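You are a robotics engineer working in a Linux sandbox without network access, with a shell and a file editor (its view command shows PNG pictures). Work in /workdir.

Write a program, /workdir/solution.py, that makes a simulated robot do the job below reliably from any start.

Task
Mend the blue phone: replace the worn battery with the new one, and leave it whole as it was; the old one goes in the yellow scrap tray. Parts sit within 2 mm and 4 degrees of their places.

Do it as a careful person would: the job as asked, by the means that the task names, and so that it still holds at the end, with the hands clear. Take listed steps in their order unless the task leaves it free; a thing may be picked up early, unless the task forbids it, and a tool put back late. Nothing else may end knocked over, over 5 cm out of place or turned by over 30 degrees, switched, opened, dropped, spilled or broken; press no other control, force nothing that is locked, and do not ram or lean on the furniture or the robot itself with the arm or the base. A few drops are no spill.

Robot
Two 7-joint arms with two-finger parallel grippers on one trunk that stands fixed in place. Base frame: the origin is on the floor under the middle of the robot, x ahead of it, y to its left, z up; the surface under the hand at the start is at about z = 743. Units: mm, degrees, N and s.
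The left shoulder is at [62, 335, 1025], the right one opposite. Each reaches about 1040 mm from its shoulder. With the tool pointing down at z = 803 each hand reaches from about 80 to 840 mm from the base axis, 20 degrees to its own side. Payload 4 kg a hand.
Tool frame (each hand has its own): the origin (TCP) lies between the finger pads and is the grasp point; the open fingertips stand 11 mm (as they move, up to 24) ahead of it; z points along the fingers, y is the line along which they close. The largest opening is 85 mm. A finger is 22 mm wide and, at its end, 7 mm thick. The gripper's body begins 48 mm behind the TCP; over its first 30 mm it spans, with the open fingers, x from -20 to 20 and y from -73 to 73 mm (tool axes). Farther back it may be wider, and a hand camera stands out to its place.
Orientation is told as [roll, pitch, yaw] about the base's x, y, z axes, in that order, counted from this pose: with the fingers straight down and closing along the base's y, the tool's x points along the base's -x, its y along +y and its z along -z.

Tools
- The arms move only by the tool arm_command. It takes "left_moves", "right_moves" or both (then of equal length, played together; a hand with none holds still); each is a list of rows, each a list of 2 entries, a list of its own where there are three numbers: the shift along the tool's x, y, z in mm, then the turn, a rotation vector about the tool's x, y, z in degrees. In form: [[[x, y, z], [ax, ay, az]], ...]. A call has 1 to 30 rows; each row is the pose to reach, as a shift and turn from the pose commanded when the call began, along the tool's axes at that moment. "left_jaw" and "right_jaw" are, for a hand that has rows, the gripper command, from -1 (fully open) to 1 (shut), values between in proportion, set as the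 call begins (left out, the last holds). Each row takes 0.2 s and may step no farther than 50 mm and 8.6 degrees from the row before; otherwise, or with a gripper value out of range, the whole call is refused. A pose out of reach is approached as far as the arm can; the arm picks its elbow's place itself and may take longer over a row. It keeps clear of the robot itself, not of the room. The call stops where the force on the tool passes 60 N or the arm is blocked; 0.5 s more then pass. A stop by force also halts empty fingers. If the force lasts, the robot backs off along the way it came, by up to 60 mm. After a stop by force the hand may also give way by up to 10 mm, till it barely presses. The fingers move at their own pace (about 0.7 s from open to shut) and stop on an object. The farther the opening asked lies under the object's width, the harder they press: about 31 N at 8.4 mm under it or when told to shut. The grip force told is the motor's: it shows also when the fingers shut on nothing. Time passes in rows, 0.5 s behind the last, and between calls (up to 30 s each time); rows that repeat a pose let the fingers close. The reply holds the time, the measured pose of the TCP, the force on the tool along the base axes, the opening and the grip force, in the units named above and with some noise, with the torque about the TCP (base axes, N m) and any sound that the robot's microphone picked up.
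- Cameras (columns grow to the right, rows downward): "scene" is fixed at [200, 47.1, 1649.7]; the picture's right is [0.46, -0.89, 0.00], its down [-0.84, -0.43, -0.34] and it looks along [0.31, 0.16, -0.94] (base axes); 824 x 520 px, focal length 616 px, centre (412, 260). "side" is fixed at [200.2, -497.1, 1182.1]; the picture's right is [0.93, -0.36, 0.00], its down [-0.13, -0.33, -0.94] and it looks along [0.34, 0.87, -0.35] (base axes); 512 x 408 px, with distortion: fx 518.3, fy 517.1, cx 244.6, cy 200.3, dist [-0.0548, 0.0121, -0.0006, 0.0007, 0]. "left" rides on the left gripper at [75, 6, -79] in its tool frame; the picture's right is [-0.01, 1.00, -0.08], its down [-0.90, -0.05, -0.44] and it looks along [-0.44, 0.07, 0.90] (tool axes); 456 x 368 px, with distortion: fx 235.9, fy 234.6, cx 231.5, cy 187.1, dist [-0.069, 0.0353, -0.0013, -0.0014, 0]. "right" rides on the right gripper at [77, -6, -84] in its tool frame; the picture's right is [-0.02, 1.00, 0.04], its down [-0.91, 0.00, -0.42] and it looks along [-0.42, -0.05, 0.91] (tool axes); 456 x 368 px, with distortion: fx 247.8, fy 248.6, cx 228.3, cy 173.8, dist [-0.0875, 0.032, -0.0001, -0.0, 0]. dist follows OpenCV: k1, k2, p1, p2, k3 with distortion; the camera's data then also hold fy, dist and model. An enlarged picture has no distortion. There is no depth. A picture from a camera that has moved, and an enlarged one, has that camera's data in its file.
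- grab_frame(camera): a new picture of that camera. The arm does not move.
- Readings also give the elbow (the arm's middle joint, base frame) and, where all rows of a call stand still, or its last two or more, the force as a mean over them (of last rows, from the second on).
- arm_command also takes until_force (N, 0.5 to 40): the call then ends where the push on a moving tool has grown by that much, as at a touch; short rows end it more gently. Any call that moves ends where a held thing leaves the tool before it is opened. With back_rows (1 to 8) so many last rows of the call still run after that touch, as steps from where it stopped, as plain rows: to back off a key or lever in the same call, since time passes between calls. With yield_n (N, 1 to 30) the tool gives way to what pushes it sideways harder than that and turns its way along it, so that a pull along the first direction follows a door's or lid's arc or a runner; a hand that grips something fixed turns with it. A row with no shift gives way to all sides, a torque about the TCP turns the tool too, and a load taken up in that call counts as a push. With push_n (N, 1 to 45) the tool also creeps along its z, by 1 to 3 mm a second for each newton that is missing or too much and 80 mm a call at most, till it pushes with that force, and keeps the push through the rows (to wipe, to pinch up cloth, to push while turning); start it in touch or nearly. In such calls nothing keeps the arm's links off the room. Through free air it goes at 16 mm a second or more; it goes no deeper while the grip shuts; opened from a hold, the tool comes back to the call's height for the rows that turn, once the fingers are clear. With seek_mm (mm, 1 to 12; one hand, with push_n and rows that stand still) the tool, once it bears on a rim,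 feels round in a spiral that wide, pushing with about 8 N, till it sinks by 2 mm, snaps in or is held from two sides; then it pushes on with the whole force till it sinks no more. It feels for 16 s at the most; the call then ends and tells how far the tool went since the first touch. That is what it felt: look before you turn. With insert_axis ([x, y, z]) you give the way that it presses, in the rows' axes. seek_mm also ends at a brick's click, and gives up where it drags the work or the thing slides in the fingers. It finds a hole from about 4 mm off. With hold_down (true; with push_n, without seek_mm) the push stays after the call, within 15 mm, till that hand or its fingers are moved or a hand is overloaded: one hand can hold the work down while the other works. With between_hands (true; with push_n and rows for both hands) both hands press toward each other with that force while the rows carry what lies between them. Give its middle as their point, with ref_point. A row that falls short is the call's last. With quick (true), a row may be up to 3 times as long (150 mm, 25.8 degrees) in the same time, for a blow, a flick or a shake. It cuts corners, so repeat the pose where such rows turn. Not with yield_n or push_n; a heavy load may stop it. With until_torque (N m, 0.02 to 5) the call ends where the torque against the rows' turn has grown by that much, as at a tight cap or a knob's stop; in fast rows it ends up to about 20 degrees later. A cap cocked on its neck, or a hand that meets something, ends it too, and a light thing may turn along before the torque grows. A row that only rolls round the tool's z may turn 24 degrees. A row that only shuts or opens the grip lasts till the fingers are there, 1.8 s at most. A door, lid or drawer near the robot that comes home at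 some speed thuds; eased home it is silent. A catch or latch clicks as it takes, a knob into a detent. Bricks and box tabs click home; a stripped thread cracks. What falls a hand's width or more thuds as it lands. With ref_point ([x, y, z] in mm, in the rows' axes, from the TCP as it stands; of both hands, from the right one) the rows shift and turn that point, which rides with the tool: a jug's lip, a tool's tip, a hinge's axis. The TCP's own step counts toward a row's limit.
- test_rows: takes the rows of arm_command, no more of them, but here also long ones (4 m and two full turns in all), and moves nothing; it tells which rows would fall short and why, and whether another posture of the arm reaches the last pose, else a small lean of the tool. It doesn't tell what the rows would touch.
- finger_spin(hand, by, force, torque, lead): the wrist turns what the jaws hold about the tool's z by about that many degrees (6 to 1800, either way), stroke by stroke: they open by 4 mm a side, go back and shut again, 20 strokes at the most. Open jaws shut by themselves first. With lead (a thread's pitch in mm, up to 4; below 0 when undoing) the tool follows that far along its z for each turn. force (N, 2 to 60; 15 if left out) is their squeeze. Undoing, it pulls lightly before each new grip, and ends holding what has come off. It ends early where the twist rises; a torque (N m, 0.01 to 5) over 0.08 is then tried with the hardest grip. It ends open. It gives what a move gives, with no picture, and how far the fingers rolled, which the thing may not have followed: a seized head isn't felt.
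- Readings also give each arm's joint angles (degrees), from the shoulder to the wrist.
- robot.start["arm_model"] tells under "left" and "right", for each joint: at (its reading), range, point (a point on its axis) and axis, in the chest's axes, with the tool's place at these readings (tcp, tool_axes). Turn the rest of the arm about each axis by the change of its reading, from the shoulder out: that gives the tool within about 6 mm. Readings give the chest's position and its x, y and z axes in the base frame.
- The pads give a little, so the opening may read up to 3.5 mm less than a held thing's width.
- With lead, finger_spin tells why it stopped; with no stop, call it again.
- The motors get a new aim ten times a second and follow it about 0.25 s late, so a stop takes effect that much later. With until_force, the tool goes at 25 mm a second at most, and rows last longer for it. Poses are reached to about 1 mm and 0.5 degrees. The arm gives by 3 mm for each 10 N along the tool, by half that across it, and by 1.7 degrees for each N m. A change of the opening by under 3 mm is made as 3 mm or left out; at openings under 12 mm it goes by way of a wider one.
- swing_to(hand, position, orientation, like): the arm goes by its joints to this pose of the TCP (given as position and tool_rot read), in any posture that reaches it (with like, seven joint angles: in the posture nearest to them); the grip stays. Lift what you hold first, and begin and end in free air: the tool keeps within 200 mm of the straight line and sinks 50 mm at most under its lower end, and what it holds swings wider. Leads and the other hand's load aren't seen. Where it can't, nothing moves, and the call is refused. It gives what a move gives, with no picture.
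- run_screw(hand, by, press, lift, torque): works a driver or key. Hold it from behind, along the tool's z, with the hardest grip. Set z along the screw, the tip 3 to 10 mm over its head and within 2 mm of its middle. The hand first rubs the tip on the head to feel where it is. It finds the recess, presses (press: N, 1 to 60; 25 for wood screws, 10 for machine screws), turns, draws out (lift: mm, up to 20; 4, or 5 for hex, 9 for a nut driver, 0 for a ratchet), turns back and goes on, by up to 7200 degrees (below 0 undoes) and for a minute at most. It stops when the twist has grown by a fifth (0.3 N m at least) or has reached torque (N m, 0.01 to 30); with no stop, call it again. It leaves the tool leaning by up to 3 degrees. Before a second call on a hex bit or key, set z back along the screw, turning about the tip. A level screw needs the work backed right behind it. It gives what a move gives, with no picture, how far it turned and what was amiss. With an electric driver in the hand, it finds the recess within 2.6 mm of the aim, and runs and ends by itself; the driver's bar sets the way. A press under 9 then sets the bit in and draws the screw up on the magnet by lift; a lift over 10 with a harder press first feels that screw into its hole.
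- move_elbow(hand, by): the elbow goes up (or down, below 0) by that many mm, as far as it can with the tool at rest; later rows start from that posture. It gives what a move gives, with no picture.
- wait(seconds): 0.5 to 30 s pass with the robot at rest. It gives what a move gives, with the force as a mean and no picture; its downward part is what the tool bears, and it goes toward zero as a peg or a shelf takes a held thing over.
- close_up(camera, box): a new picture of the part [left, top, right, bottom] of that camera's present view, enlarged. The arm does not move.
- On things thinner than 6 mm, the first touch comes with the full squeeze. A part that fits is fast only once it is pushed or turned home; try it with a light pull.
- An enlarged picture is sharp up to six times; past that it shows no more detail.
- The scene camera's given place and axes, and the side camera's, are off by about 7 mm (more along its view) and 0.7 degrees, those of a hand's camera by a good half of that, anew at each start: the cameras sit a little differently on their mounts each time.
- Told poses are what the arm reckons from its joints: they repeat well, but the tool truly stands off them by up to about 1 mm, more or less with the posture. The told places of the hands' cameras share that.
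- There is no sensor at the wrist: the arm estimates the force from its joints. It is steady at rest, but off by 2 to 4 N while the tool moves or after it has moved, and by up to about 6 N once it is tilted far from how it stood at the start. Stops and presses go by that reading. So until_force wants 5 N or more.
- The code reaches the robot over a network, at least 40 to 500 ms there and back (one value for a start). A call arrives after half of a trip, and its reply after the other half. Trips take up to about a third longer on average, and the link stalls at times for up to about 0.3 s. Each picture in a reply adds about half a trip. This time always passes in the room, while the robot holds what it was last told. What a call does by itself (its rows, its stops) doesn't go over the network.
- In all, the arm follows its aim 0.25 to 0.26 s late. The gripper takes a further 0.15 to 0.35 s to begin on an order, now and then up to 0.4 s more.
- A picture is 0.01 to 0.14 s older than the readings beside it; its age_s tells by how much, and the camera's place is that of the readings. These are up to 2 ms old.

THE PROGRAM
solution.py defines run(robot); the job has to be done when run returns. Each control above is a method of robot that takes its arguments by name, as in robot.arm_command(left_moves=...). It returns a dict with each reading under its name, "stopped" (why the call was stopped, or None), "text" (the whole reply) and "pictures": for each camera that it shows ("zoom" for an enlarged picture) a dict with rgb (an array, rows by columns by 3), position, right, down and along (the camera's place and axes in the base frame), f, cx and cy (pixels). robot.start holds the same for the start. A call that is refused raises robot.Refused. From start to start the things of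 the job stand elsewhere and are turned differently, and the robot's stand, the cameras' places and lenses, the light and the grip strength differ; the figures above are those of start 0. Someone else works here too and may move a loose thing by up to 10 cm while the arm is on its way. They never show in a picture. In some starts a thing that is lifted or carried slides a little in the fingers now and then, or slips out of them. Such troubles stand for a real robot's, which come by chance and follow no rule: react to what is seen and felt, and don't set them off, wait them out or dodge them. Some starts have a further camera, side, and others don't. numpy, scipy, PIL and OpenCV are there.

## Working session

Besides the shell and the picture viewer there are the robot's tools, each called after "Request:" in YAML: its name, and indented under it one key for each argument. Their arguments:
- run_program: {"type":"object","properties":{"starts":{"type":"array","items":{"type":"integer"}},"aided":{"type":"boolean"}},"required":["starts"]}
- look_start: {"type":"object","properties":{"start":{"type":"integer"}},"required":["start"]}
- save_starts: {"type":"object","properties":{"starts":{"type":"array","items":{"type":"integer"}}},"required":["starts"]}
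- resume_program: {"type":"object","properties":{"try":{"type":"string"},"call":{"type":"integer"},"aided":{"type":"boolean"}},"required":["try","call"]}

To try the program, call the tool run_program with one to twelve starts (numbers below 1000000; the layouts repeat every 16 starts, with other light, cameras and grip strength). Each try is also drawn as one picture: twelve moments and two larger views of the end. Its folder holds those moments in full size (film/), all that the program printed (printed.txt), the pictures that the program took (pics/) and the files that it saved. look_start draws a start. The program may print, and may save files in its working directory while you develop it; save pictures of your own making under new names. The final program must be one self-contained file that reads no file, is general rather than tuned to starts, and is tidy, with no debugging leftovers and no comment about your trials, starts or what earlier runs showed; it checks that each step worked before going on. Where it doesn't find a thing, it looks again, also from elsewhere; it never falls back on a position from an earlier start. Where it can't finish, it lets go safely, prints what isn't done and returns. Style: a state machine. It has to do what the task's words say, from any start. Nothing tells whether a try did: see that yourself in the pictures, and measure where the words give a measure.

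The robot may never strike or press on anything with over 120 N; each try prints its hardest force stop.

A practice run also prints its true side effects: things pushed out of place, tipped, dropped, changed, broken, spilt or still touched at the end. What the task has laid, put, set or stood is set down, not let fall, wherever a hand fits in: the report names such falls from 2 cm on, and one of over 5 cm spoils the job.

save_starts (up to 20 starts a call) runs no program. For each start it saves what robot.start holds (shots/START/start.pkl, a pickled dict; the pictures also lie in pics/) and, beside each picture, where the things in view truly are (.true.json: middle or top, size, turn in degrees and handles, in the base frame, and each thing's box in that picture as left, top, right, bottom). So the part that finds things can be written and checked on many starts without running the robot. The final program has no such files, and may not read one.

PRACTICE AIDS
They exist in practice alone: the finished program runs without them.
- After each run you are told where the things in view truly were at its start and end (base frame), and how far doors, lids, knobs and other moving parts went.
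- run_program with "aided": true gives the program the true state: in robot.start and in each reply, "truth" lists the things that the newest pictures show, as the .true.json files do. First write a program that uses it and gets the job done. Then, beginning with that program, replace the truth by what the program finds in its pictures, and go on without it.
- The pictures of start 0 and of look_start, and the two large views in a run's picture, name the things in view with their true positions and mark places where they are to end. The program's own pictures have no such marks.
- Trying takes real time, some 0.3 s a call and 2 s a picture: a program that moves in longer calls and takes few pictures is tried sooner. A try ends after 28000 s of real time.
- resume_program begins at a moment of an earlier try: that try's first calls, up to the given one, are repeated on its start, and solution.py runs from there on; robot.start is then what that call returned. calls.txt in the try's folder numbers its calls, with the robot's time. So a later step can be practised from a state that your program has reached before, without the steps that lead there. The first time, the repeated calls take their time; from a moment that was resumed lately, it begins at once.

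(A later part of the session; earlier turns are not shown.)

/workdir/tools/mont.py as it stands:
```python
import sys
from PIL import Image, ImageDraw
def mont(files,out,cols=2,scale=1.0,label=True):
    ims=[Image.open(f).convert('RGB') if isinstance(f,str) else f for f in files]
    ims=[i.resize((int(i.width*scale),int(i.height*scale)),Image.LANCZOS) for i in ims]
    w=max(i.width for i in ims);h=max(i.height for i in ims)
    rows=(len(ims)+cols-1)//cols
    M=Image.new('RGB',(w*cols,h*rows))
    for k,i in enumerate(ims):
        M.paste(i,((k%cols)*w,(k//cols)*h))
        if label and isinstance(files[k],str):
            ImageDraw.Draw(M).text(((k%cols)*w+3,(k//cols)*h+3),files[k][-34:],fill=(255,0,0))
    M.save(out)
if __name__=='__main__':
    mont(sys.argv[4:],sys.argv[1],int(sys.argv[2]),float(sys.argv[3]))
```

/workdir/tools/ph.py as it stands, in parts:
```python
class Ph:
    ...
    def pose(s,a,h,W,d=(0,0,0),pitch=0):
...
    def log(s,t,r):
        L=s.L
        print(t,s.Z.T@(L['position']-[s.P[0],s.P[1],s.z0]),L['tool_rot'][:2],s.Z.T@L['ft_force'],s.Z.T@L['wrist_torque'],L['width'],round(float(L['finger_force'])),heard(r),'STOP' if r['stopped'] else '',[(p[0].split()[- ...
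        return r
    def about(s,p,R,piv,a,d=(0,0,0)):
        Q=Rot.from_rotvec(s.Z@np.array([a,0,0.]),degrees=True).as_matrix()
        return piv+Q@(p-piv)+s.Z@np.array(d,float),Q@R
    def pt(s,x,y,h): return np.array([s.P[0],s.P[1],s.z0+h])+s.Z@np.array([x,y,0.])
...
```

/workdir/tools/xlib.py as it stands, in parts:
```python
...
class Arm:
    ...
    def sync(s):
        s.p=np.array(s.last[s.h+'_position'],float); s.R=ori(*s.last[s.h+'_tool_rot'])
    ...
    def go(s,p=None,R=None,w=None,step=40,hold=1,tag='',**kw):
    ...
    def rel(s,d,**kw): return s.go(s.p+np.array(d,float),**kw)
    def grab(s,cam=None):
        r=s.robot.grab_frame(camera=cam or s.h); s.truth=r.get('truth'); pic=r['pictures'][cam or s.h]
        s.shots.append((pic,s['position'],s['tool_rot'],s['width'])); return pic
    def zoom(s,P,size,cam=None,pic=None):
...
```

```bash
cd /workdir; d=$(ls -d runs/* | tail -1); echo $d; tail -1 $d/calls.txt; grep -v '^right_\|^chest' $d/printed.txt | head -19 | cut -c1-700; python3 tools/mont.py v/a.png 3 1 $(ls $d/pics/*.png | tail -6)
```

```text
runs/017_start5
77 98.5 s close_up
t: 65.3
left_position: [557.9, 119.8, 867.9]
left_tool_rot: [0.0, -0.1, -1.1]
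left_ft_force: [-0.9, -0.8, -0.9]
left_wrist_torque: [0.13, -0.18, -0.12]
left_width: 85.2
left_finger_force: 0.0
left_joint angles: [3.1, 46.2, -36.5, 80.7, 29.0, 62.6, 136.6]
left_elbow: [361.0, 320.9, 1319.1]
left joints allow a turn about the tool's z of: [60.0, -360.0]
{'stopped': None, 'text': 'left hand would fall short: row 1, 2 (row 1: joint 7 at its end (1 is at the shoulder); short by 0.0 mm and 22.0 degrees; another posture of the arm reaches the last pose)', 'left hand would fall short': 'row 1, 2 (row 1: joint 7 at its end (1 is at the shoulder); short by 0.0 mm and 22.0 degrees; another posture of the arm reaches the last pose)', 'truth': [{'name': 'new battery', 'centre': [617.0, 18.0, 749.0], 'size': [41.0, 63.0, 5.0], 'yaw': -94.0, 'tilt': 0, 'foot_top_z': [747.0, 752.0]}, {'name': 'phone chassis', 'centre': [557.0, 120.0, 762.0], 'size': [60.0, 126.0, 9.0], 'yaw': -91.0, 'tilt': 0, 'foot_top_z': [758.0, 767.0]}, {'name': 'blue back cover', 'c
left hand would fall short: row 2 (row 2: joint 4 at its end (1 is at the shoulder); short by 110.0 mm and 29.0 degrees; no clear posture reaches the last pose from here; it does with the tool turned by [-6.0, -29.0, 0.0] degrees about the base axes)
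swung t 73.3 p [558.  119.3 867.5] cmd [558.  119.3 867.5] rot [ -0.3   0.1 179. ] F [ 0.9 -0.6  1.2] T [ 0.04  0.02 -0.15] w 85.2 g 0.1  
[ 42.7  43.9  35.3  82.4 -26.5  62.2  -1.6]
down [-51.4   -0.4   33.04] [ 0.1 -0.1] [-0.46 -2.31  0.3 ] [ 0.39 -0.07 -0.04] 24.0 0  STOP [('bat', -8.3), ('cha', 4.7), ('lin', 7.7), ('fra', -14.3), ('bat', 6.7)]
grip [-51.5   -0.3   33.74] [0.1 0. ] [-1.3  -0.12  2.2 ] [ 0.09 -0.29 -0.02] 0.0 34   [('bat', -8.3), ('cha', 4.7), ('lin', 7.7), ('fra', -14.3), ('bat', 6.7)]
2 [-51.38  -1.8   33.94] [-1.6  0.1] [-0.79 -0.61  1.9 ] [ 0.04 -0.11 -0.11] 0.0 35  STOP [('bat', -8.3), ('cha', 4.7), ('lin', 7.7), ('fra', -14.3), ('bat', 6.7)]
4 [-51.37  -2.2   34.04] [-4.  -0.1] [ 1.74 -2.07  0.  ] [ 0.34  0.28 -0.12] 0.0 35   [('bat', -8.3), ('cha', 4.7), ('lin', 7.7), ('fra', -14.3), ('bat', 6.7)]
6 [-51.45  -3.4   34.54] [-6.  -0.1] [ 0.53 -1.89  1.9 ] [ 0.27  0.02 -0.13] 0.0 35   [('bat', -8.3), ('cha', 4.7), ('lin', 7.7), ('fra', -14.3), ('bat', 6.7)]
```

View /workdir/v/a.png

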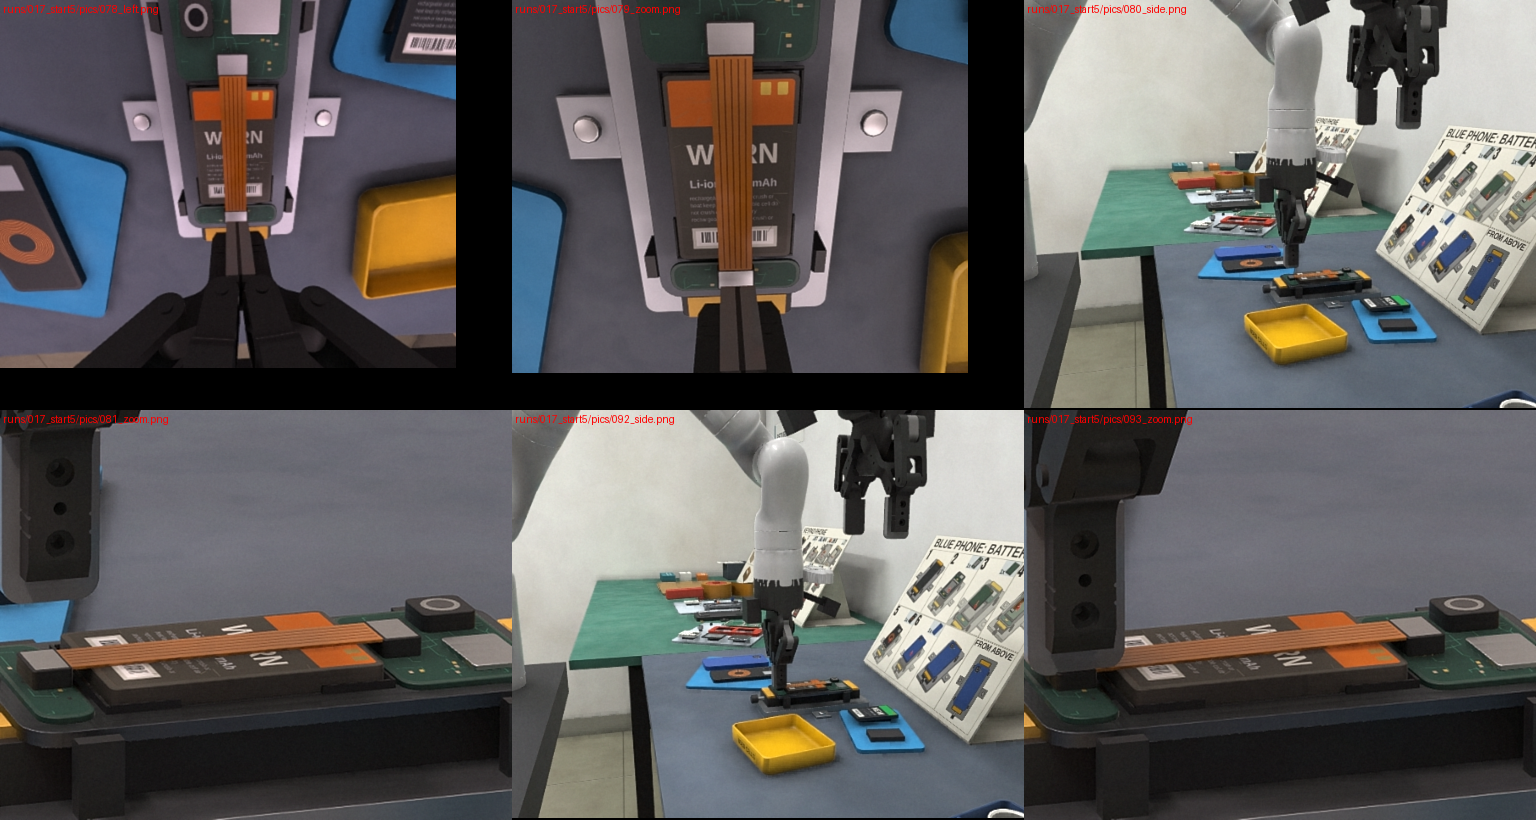

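```bash
cd /workdir && ls && ls runs && cat tools/xlib.py && cat tools/ph.py && cat x.py
```

```text
pics
runs
shots
solution.py
start0
tools
v
x.py
002_start0
003_start0
004_start0
005_start1
005_start5
006_start0
006_start1
006_start10
006_start5
006_start9
007_start0
007_start5
008_start0
008_start1
008_start5
009_start0
009_start5
010_start5
011_start10
012_start10
013_start0
013_start5
014_start5
015_start5
016_start5
017_start5
import numpy as np, cv2, pickle
from scipy.spatial.transform import Rotation as Rot
R0=np.diag([-1.0,1.0,-1.0])
def ori(roll=0,pitch=0,yaw=0): return Rot.from_euler('xyz',[roll,pitch,yaw],degrees=True).as_matrix()@R0
def tip(w): return 11+np.sqrt(57.5**2-(37-(85-w)/2)**2)-44
def jaw(w): return float(np.clip(1-2*w/85,-1,1))
np.set_printoptions(precision=2,suppress=True,linewidth=150)
class Arm:
    def __init__(s,robot,h):
        s.robot,s.h=robot,h; s.last=robot.start; s.sync(); s.shots=[]
    def sync(s):
        s.p=np.array(s.last[s.h+'_position'],float); s.R=ori(*s.last[s.h+'_tool_rot'])
    def __getitem__(s,k): return np.array(s.last[s.h+'_'+k])
    def say(s,tag=''):
        r=s.last
        extra=[l for l in r['text'].split('\n') if not l.startswith(('left_','right_','chest','t:','truth','left joints','right joints'))]
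        print(tag,'t',r['t'],'p',s['position'],'cmd',s.p,'rot',s['tool_rot'],'F',s['ft_force'],'T',s['wrist_torque'],'w',s['width'],'g',s['finger_force'],r['stopped'] or '',extra or '')
    def go(s,p=None,R=None,w=None,step=40,hold=1,tag='',**kw):
        p=s.p if p is None else np.array(p,float); R=s.R if R is None else R
        d=s.R.T@(p-s.p); rv=Rot.from_matrix(s.R.T@R).as_rotvec(degrees=True)
        n=max(1,int(np.ceil(max(np.linalg.norm(d)/step,np.linalg.norm(rv)/8))))
        n=min(n,30-hold)
        rows=[[(d*k/n).tolist(),(rv*k/n).tolist()] for k in list(range(1,n+1))+[n]*hold]
        a={s.h+'_moves':rows}
        if w is not None: a[s.h+'_jaw']=jaw(w)
        s.last=s.robot.arm_command(**a,**kw)
        s.p,s.R=p,R
        if tag: s.say(tag)
        if s.last['stopped'] or 'push_n' in kw or 'yield_n' in kw: s.sync()
        return s.last
    def rel(s,d,**kw): return s.go(s.p+np.array(d,float),**kw)
    def grab(s,cam=None):
        r=s.robot.grab_frame(camera=cam or s.h); s.truth=r.get('truth'); pic=r['pictures'][cam or s.h]
        s.shots.append((pic,s['position'],s['tool_rot'],s['width'])); return pic
    def zoom(s,P,size,cam=None,pic=None):
        cam=cam or s.h
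        if pic is None:
            pic=s.robot.start['pictures'].get(cam) if cam in('scene','side') else None
            pic=pic or s.grab(cam)
        v=np.array(P)-pic['position']; z=v@pic['along']
        u=pic['cx']+pic['f']*(v@pic['right'])/z; w=pic['cy']+pic['f']*(v@pic['down'])/z
        H,W=pic['rgb'].shape[:2]
        hh=size/2*pic['f']/z; hw=hh*W/H
        r=s.robot.close_up(camera=cam,box=[max(0,u-hw),max(0,w-hh),min(W,u+hw),min(H,w+hh)])
        s.shots.append((r['pictures']['zoom'],s['position'],s['tool_rot'],s['width']))
        return r['pictures']['zoom']
def T(truth,name): return next(t for t in truth if t['name']==name)

def heard(r): return ' '.join(l for l in r['text'].split('\n') if l.startswith('heard'))
def parts(r,*names): return [(t['name'],t['centre'],t['yaw'],t['tilt']) for t in r['truth'] if any(n in t['name'] for n in names) and not t['name'].startswith('red') and 'board' not in t['name']]
class Ph:
    def __init__(s,robot,flip=0):
        s.L=Arm(robot,'left'); tr=robot.start['truth']; s.flip=flip
        s.ch=T(tr,'phone chassis'); s.P=np.array(s.ch['centre']); s.yaw=s.ch['yaw']+90
        s.s=s.ch['size'][1]/125; s.W=59.4*s.s; s.z0=s.P[2]-4.7*s.s; s.top=s.z0+12.6*s.s
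        s.Z=Rot.from_euler('z',s.yaw,degrees=True).as_matrix()
        s.B=next((t for t in tr if t['name']=='blue parts board'),None)
    def pose(s,a,h,W,d=(0,0,0),pitch=0):
        R=ori(a,pitch,s.yaw)@Rot.from_euler('z',s.flip,degrees=True).as_matrix(); return np.array([s.P[0],s.P[1],s.z0+h])+s.Z@np.array(d,float)-R[:,2]*tip(W),R
    def log(s,t,r):
        L=s.L
        print(t,s.Z.T@(L['position']-[s.P[0],s.P[1],s.z0]),L['tool_rot'][:2],s.Z.T@L['ft_force'],s.Z.T@L['wrist_torque'],L['width'],round(float(L['finger_force'])),heard(r),'STOP' if r['stopped'] else '',[(p[0].split()[-1][:3],round(p[1][2]-s.z0,1).item()) for p in parts(r,'chassis','inner','link','worn','new')])
        return r
    def about(s,p,R,piv,a,d=(0,0,0)):
        Q=Rot.from_rotvec(s.Z@np.array([a,0,0.]),degrees=True).as_matrix()
        return piv+Q@(p-piv)+s.Z@np.array(d,float),Q@R
    def pt(s,x,y,h): return np.array([s.P[0],s.P[1],s.z0+h])+s.Z@np.array([x,y,0.])
    def park(s,dy,hh,W):
        L=s.L; b=s.B['centre']
        L.go([b[0],b[1]+dy,L.p[2]])
        L.go([b[0],b[1]+dy,s.B['foot_top_z'][1]+hh+tip(W)],step=10)
        L.go(w=W+10,hold=3); L.rel([0,0,70])
    def cover_off(H):
        L=H.L; W=H.W; pose,log=H.pose,H.log
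        L.go(*pose(6,1.5,W,(0,0,30)),w=W+14,hold=4)
        p,R=pose(6,1.5,W); L.go(p,R,step=10)
        log('grip',L.go(w=40,hold=5)); piv=H.pt(0,-W/2,0)
        for a in (1,2,3,4): log(a,L.go(*H.about(p,R,piv,a,(0,0,-1)),hold=2))
        log('open',L.go(w=W+14,hold=3))
        L.go(*pose(0,8,W),step=10)
        log('grip',L.go(w=40,hold=5))
        log('lift',L.go(*pose(0,8,W,(0,0,50)),step=5))
        H.park(45,4,W)
    def frame_off(H):
        L=H.L; W=H.W-4; pose,log=H.pose,H.log
        L.go(*pose(0,3.5,W,(0,0,30)),w=W+12,hold=4)
        L.go(*pose(0,6,W),step=10)
        log('grip',L.go(w=40,hold=5)); W=float(L['width']); off=H.Z.T@(L['position']-L.p)
        log('ease',L.go(w=W+3,hold=3))
        log('down',L.go(*pose(0,0,W,(0,off[1],0)),step=1,until_force=5))
        log('grip',L.go(w=40,hold=5)); piv=H.pt(0,-W/2,3.5); p,R=L.p,L.R
        for a in (1,2,3,4): log(a,L.go(*H.about(p,R,piv,a),hold=2))
        log('lift',L.go(*H.about(p,R,piv,2,(0,0,3)),hold=2))
        log('lift',L.go(*pose(0,8,W,(0,0,50)),step=5))
        H.park(-35,0.5,W)
def run(robot):
    H=Ph(robot,180); L=H.L; P=H.P; Z=H.Z; pose,log=H.pose,H.log
    L.rel([0,0,60])
    print(L.last['text'])
    r=robot.test_rows(left_moves=[[[0,0,0],[0,0,90]],[[0,0,0],[0,0,170]]]); print(r)
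    r=robot.test_rows(left_moves=[[[0,0,0],[0,0,-90]],[[-300,0,0],[0,0,-170]]]); print(r['text'])
    L.last=robot.swing_to(hand='left',position=L.p.tolist(),orientation=[0,0,H.yaw+180]); L.sync(); L.say('swung'); print(L['joint angles'])
    x=-50.5
    L.go(*pose(0,30,14,(x,0,0)),w=24,hold=4)
    pic=L.grab(); L.zoom(H.pt(-10,0,9),110,pic=pic)
    L.go(*pose(0,9,14,(x,0,0)),step=10)
    log('down',L.go(*pose(0,0,14,(x,0,0)),step=1,until_force=5))
    log('grip',L.go(w=0,hold=5)); piv=H.pt(x,-14,5); p,R=L.p,L.R
    for a in (2,4,6,8):
        if heard(log(a,L.go(*H.about(p,R,piv,a),hold=2))): break
    log('lift',L.go(*H.about(p,R,piv,a/2,(0,0,3)),hold=2))
    log('lift',L.go(*pose(0,25,14,(x,0,0)),step=5))
    pic=L.grab(); L.zoom(H.pt(-10,0,25),110,pic=pic); L.zoom(H.pt(-10,0,15),90,'side')
    L.go(*pose(0,9,14,(x,0,0)),step=10)
    for h in (7,6,5,4,3,1,-1): log(h,L.go(*pose(0,h,14,(x,0,0)),hold=2))
    L.zoom(H.pt(-10,0,15),90,'side')
```

```bash
cd /workdir && ls runs/016_start5/pics runs/017_start5/pics runs/012_start10/pics runs/011_start10/pics runs/003_start0/pics | head -150; cat runs/017_start5/printed.txt | tail -30; cat shots/5/pics/000_scene.true.json | head -c 3000
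```

```text
runs/003_start0/pics:
000_left.json
000_left.png
000_right.json
000_right.png
000_scene.json
000_scene.png
000_side.json
000_side.png
002_left.json
002_left.png
003_zoom.json
003_zoom.png
005_left.json
005_left.png
006_zoom.json
006_zoom.png
009_left.json
009_left.png
010_zoom.json
010_zoom.png
011_zoom.json
011_zoom.png
013_zoom.json
013_zoom.png
014_zoom.json
014_zoom.png
027_zoom.json
027_zoom.png
030_zoom.json
030_zoom.png
031_left.json
031_left.png

runs/011_start10/pics:
000_left.json
000_left.png
000_right.json
000_right.png
000_scene.json
000_scene.png
000_side.json
000_side.png
014_left.json
014_left.png
015_zoom.json
015_zoom.png
016_zoom.json
016_zoom.png
017_zoom.json
017_zoom.png
018_zoom.json
018_zoom.png
020_left.json
020_left.png
021_zoom.json
021_zoom.png
024_left.json
024_left.png
025_zoom.json
025_zoom.png
026_zoom.json
026_zoom.png
027_zoom.json
027_zoom.png

runs/012_start10/pics:
030_left.json
030_left.png
054_left.json
054_left.png
055_zoom.json
055_zoom.png
056_zoom.json
056_zoom.png
057_zoom.json
057_zoom.png
059_left.json
059_left.png
060_zoom.json
060_zoom.png
061_zoom.json
061_zoom.png
062_zoom.json
062_zoom.png
065_left.json
065_left.png
066_zoom.json
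066_zoom.png
067_zoom.json
067_zoom.png
068_zoom.json
068_zoom.png

runs/016_start5/pics:
000_left.json
000_left.png
000_right.json
000_right.png
000_scene.json
000_scene.png
000_side.json
000_side.png
042_left.json
042_left.png
043_zoom.json
043_zoom.png
044_zoom.json
044_zoom.png
045_zoom.json
045_zoom.png
047_left.json
047_left.png
048_zoom.json
048_zoom.png
050_zoom.json
050_zoom.png
051_zoom.json
051_zoom.png
053_left.json
053_left.png
054_zoom.json
054_zoom.png
055_zoom.json
055_zoom.png
056_zoom.json
056_zoom.png

runs/017_start5/pics:
065_left.json
065_left.png
066_zoom.json
066_zoom.png
078_left.json
078_left.png
079_zoom.json
079_zoom.png
080_side.json
080_side.png
081_zoom.json
081_zoom.png
092_side.json
092_side.png
093_zoom.json
093_zoom.png
right_position: [520.7, -153.0, 1021.0]
right_tool_rot: [0.0, 0.0, 0.1]
right_ft_force: [-0.5, 0.4, -1.0]
right_wrist_torque: [0.04, -0.08, -0.14]
right_width: 85.2
right_finger_force: 0.1
right_joint angles: [-2.0, 31.7, -39.7, 75.6, 19.9, 79.6, 143.1]
right_elbow: [277.1, -344.0, 1385.0]
left joints allow a turn about the tool's z of: [60.0, -360.0]
chest position: [-0.0, 0.2, 1024.9]
chest axes: [[1.0, 0.0, 0.0], [0.0, 1.0, 0.0], [0.0, 0.0, 1.0]]
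{'stopped': None, 'text': 'left hand would fall short: row 1, 2 (row 1: joint 7 at its end (1 is at the shoulder); short by 0.0 mm and 22.0 degrees; another posture of the arm reaches the last pose)', 'left hand would fall short': 'row 1, 2 (row 1: joint 7 at its end (1 is at the shoulder); short by 0.0 mm and 22.0 degrees; another posture of the arm reaches the last pose)', 'truth': [{'name': 'new battery', 'centre': [617.0, 18.0, 749.0], 'size': [41.0, 63.0, 5.0], 'yaw': -94.0, 'tilt': 0, 'foot_top_z': [747.0, 752.0]}, {'name': 'phone chassis', 'centre': [557.0, 120.0, 762.0], 'size': [60.0, 126.0, 9.0], 'yaw': -91.0, 'tilt': 0, 'foot_top_z': [758.0, 767.0]}, {'name': 'blue back cover', 'centre': [488.0, 356.0, 744.0], 'size': [60.0, 126.0, 9.0], 'yaw': -91.0, 'tilt': 0, 'foot_top_z': [739.0, 748.0]}, {'name': 'scrap', 'top': [463.0, -33.0, 737.0], 'size': [110.0, 92.0], 'yaw': -82.0}, {'name': 'small battery board', 'centre': [612.0, -12.0, 740.0], 'size': [140.0, 89.0, 13.0], 'yaw': -103.0, 'tilt': 0, 'foot_top_z': [733.0, 747.0]}, {'name': 'yellow scrap tray', 'centre': [463.0, -33.0, 745.0], 'size': [116.0, 98.0, 24.0], 'yaw': -82.0, 'tilt': 0, 'foot_top_z': [733.0, 757.0]}, {'name': 'blue parts board', 'centre': [488.0, 311.0, 736.0], 'size': [194.0, 166.0, 6.0], 'yaw': -112.0, 'tilt': 0, 'foot_top_z': [733.0, 739.0]}, {'name': 'leaflet', 'centre': [815.0, 104.0, 860.0], 'size': [402.0, 184.0, 254.0], 'yaw': -96.0, 'tilt': 0, 'foot_top_z': [733.0, 987.0]}, {'name': 'blue cleaning caddy', 'centre': [516.0, -371.0, 752.0], 'size': [191.0, 259.0, 37.0], 'yaw': -78.0, 'tilt': 0, 'foot_top_z': [733.0, 771.0]}, {'name': 'small display', 'centre': [541.0, 546.0, 748.0], 'size': [40.0, 46.0, 4.0], 'yaw': -121.0, 'tilt': 0, 'foot_top_z': [746.0, 749.0]}], 'pictures': {}}
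left hand would fall short: row 2 (row 2: joint 4 at its end (1 is at the shoulder); short by 110.0 mm and 29.0 degrees; no clear posture reaches the last pose from here; it does with the tool turned by [-6.0, -29.0, 0.0] degrees about the base axes)
swung t 73.3 p [558.  119.3 867.5] cmd [558.  119.3 867.5] rot [ -0.3   0.1 179. ] F [ 0.9 -0.6  1.2] T [ 0.04  0.02 -0.15] w 85.2 g 0.1  
[ 42.7  43.9  35.3  82.4 -26.5  62.2  -1.6]
down [-51.4   -0.4   33.04] [ 0.1 -0.1] [-0.46 -2.31  0.3 ] [ 0.39 -0.07 -0.04] 24.0 0  STOP [('bat', -8.3), ('cha', 4.7), ('lin', 7.7), ('fra', -14.3), ('bat', 6.7)]
grip [-51.5   -0.3   33.74] [0.1 0. ] [-1.3  -0.12  2.2 ] [ 0.09 -0.29 -0.02] 0.0 34   [('bat', -8.3), ('cha', 4.7), ('lin', 7.7), ('fra', -14.3), ('bat', 6.7)]
2 [-51.38  -1.8   33.94] [-1.6  0.1] [-0.79 -0.61  1.9 ] [ 0.04 -0.11 -0.11] 0.0 35  STOP [('bat', -8.3), ('cha', 4.7), ('lin', 7.7), ('fra', -14.3), ('bat', 6.7)]
4 [-51.37  -2.2   34.04] [-4.  -0.1] [ 1.74 -2.07  0.  ] [ 0.34  0.28 -0.12] 0.0 35   [('bat', -8.3), ('cha', 4.7), ('lin', 7.7), ('fra', -14.3), ('bat', 6.7)]
6 [-51.45  -3.4   34.54] [-6.  -0.1] [ 0.53 -1.89  1.9 ] [ 0.27  0.02 -0.13] 0.0 35   [('bat', -8.3), ('cha', 4.7), ('lin', 7.7), ('fra', -14.3), ('bat', 6.7)]
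8 [-50.93  -4.59  35.34] [-7.8  0.1] [ 1.31 -0.78  0.4 ] [ 0.12  0.14 -0.09] 0.0 35   [('bat', -8.3), ('cha', 4.7), ('lin', 7.7), ('fra', -14.3), ('bat', 6.7)]
lift [-51.37  -2.3   37.04] [-4.  -0.1] [0.38 0.91 0.6 ] [-0.08 -0.   -0.09] 0.0 35   [('bat', -8.3), ('cha', 4.7), ('lin', 7.7), ('fra', -14.3), ('bat', 6.7)]
lift [-50.1   -0.47  49.74] [-0.3 -0.1] [2.49 0.64 1.6 ] [-0.13  0.2  -0.13] 0.0 35   [('bat', -8.3), ('cha', 4.7), ('lin', 7.7), ('fra', -14.3), ('bat', 6.7)]
7 [-50.3   -0.48  33.74] [0.1 0.2] [0.3  0.01 4.3 ] [-0.    0.02 -0.05] 0.0 34   [('bat', -8.3), ('cha', 4.7), ('lin', 7.7), ('fra', -14.3), ('bat', 6.7)]
6 [-50.2   -0.48  33.64] [0.2 0.2] [0.09 0.3  6.3 ] [ 0.01  0.04 -0.04] 0.0 34   [('bat', -8.3), ('cha', 4.7), ('lin', 7.7), ('fra', -14.3), ('bat', 6.7)]
5 [-50.1   -0.47  33.54] [0.2 0.3] [-0.51  0.59  8.4 ] [ 0.02  0.03 -0.04] 0.0 34   [('bat', -8.3), ('cha', 4.7), ('lin', 7.7), ('fra', -14.3), ('bat', 6.7)]
4 [-50.1   -0.47  33.54] [0.2 0.3] [-1.32  0.88 10.3 ] [ 0.03  0.03 -0.03] 0.0 34   [('bat', -8.3), ('cha', 4.7), ('lin', 7.7), ('fra', -14.3), ('bat', 6.7)]
3 [-50.    -0.47  33.44] [0.2 0.3] [-1.92  1.17 12.4 ] [ 0.03  0.02 -0.04] 0.0 34   [('bat', -8.3), ('cha', 4.7), ('lin', 7.7), ('fra', -14.3), ('bat', 6.7)]
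1 [-50.1   -0.27  33.24] [0.2 0.3] [-3.03  1.85 16.1 ] [ 0.03  0.03 -0.03] 0.0 34   [('bat', -8.3), ('cha', 4.7), ('lin', 7.7), ('fra', -14.3), ('bat', 6.7)]
-1 [-50.1   -0.27  33.24] [0.2 0.3] [-4.14  2.13 20.3 ] [ 0.05  0.08 -0.02] 0.0 34   [('bat', -8.3), ('cha', 4.7), ('lin', 7.7), ('fra', -14.3), ('bat', 6.7)]
{"time_s": 0.0, "things": [{"name": "new battery", "centre": [617.0, 18.0, 749.0], "size": [41.0, 63.0, 5.0], "yaw": -94.0, "tilt": 0, "foot_top_z": [747.0, 752.0], "box": [462, 206, 499, 247]}, {"name": "phone chassis", "centre": [558.0, 120.0, 762.0], "size": [60.0, 126.0, 9.0], "yaw": -91.0, "tilt": 0, "foot_top_z": [758.0, 767.0], "box": [382, 211, 442, 267]}, {"name": "blue back cover", "centre": [558.0, 120.0, 766.0], "size": [60.0, 126.0, 9.0], "yaw": -91.0, "tilt": 0, "foot_top_z": [761.0, 770.0], "box": [381, 190, 443, 266]}, {"name": "scrap", "top": [463.0, -33.0, 737.0], "size": [110.0, 92.0], "yaw": -82.0}, {"name": "blue parts board", "centre": [488.0, 311.0, 736.0], "size": [194.0, 166.0, 6.0], "yaw": -112.0, "tilt": 0, "foot_top_z": [733.0, 739.0], "box": [227, 158, 367, 292]}, {"name": "yellow scrap tray", "centre": [463.0, -33.0, 745.0], "size": [116.0, 98.0, 24.0], "yaw": -82.0, "tilt": 0, "foot_top_z": [733.0, 757.0], "box": [431, 281, 513, 357]}, {"name": "small display", "centre": [541.0, 546.0, 748.0], "size": [40.0, 46.0, 4.0], "yaw": -121.0, "tilt": 0, "foot_top_z": [746.0, 749.0], "box": [180, 134, 213, 157]}, {"name": "small battery board", "centre": [612.0, -12.0, 740.0], "size": [140.0, 89.0, 13.0], "yaw": -103.0, "tilt": 0, "foot_top_z": [733.0, 747.0], "box": [449, 198, 541, 281]}, {"name": "blue cleaning caddy", "centre": [516.0, -371.0, 752.0], "size": [191.0, 259.0, 37.0], "yaw": -78.0, "tilt": 0, "foot_top_z": [733.0, 771.0],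 "box": [607, 301, 751, 480]}, {"name": "clear screen lens", "centre": [487.0, 579.0, 748.0], "size": [45.0, 52.0, 4.0], "yaw": -121.0, "tilt": 0, "foot_top_z": [746.0, 749.0], "box": [146, 143, 182, 176]}, {"name": "white keymat", "centre": [432.0, 612.0, 749.0], "size": [43.0, 45.0, 7.0], "yaw": -121.0, "tilt": 0, "foot_top_z": [746.0, 753.0], "box": [115, 162, 149, 193]}, {"name": "red front cover", "centre": [551.0, 631.0, 744.0], "size": [58.0, 131.0, 9.0], "yaw": -121.0, "tilt": 0, "foot_top_z": [739.0, 748.0], "box": [121, 95, 197, 150]}, {"name": "leaflet", "centre": [815.0, 104.0, 860.0], "size": [402.0, 184.0, 254.0], "yaw": -96.0, "tilt": 0, "foot_top_z": [733.0, 987.0], "box": [363, 0, 646, 212]}, {"name": "wide parts board", "centre": [526.0, 644.0, 739.0], "size": [218.0, 196.0, 12.0], "yaw": -121.0, "tilt": 0, "foot_top_z": [733.0, 746.0], "box": [76, 72, 223, 203]}, {"name": "silver arrow pad", "centre": [469.0, 680.0, 749.0], "size": [15.0, 11.0, 8.0], "yaw": -121.0, "tilt": 0, "foot_top_z": [746.0, 753.0], "box": [106, 140, 116, 150]}, {"name": "green main board", "centre": [589.0, 694.0, 747.0], "size": [49.0, 118.0, 3.0], "yaw": -121.0, "tilt": 0, "foot_top_z": [746.0, 749.0], "box": [109, 72, 170, 116]}]}
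```

View /workdir/start0/pics/000_scene.png

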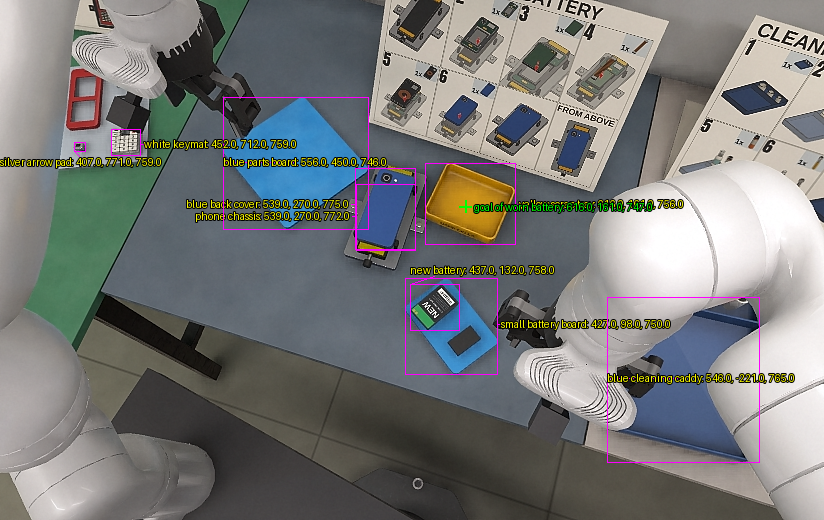

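```bash
cd /workdir && python3 tools/mont.py v/a.png 2 1.6 runs/017_start5/pics/066_zoom.png runs/017_start5/pics/079_zoom.png runs/016_start5/pics/054_zoom.png runs/016_start5/pics/055_zoom.png
```

```text
(no output)
```

View /workdir/v/a.png

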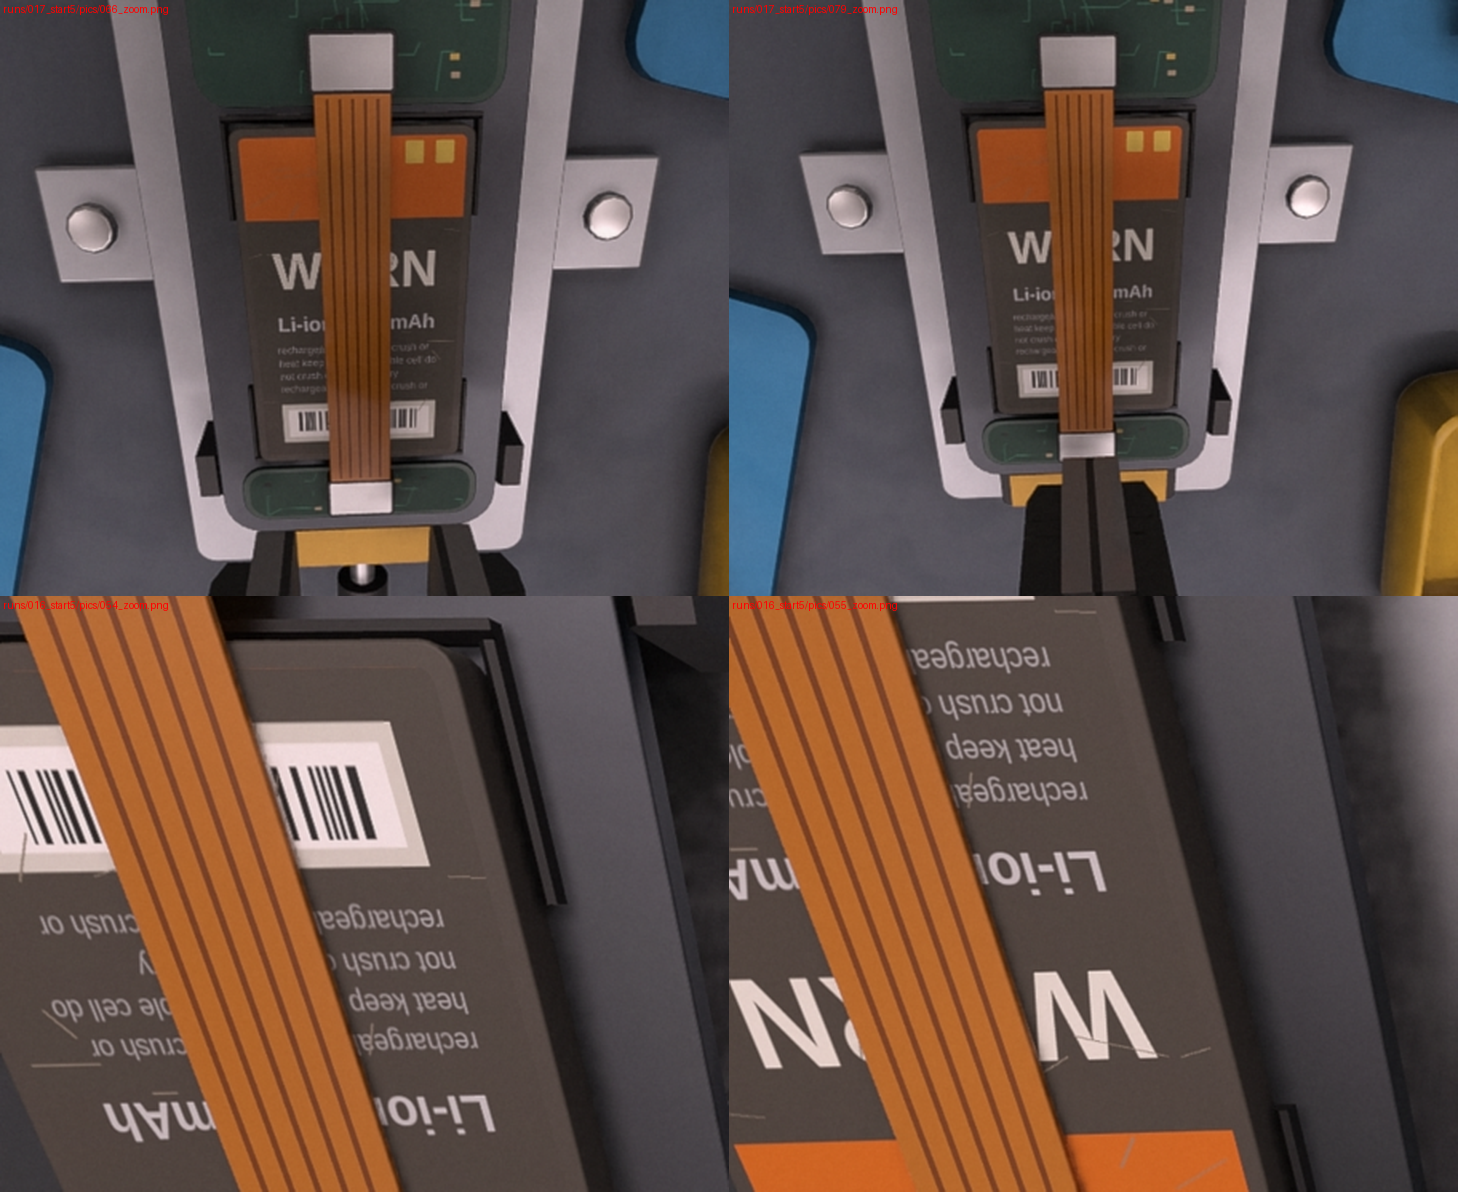

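```bash
cd /workdir && cat > x.py <<'EOF'
def run(robot):
    H=Ph(robot,180); L=H.L; P=H.P; Z=H.Z; pose,log=H.pose,H.log
    L.rel([0,0,60])
    L.last=robot.swing_to(hand='left',position=L.p.tolist(),orientation=[0,0,H.yaw+180]); L.sync()
    x=-55.5
    L.go(*pose(0,30,14,(x,0,0)),w=20,hold=4)
    L.go(*pose(0,11,14,(x,0,0)),step=10)
    for h in (9,7,6,5,4,3): log(h,L.go(*pose(0,h,14,(x,0,0)),hold=2))
    pic=L.grab(); L.zoom(H.pt(-50,0,9),50,pic=pic); L.zoom(H.pt(-50,0,9),50,'side')
    log('grip',L.go(w=0,hold=5)); piv=H.pt(x,-14,5); p,R=L.p,L.R
    for a in (2,4,6,8):
        if heard(log(a,L.go(*H.about(p,R,piv,a),hold=2))): break
    log('lift',L.go(*H.about(p,R,piv,a/2,(0,0,5)),hold=2))
    log('lift',L.go(*pose(0,25,14,(x,0,0)),step=5))
    pic=L.grab(); L.zoom(H.pt(-10,0,25),110,pic=pic); L.zoom(H.pt(-10,0,15),90,'side')
    print(parts(L.last,'link'))
    L.go(*pose(0,11,14,(x,0,0)),step=10)
    for h in (8,7,6,5,4,3,1,-1,-3): log(h,L.go(*pose(0,h,14,(x,0,0)),hold=2))
    L.zoom(H.pt(-10,0,15),90,'side')
EOF
cat tools/xlib.py tools/ph.py x.py > solution.py
```

```text
(no output)
```

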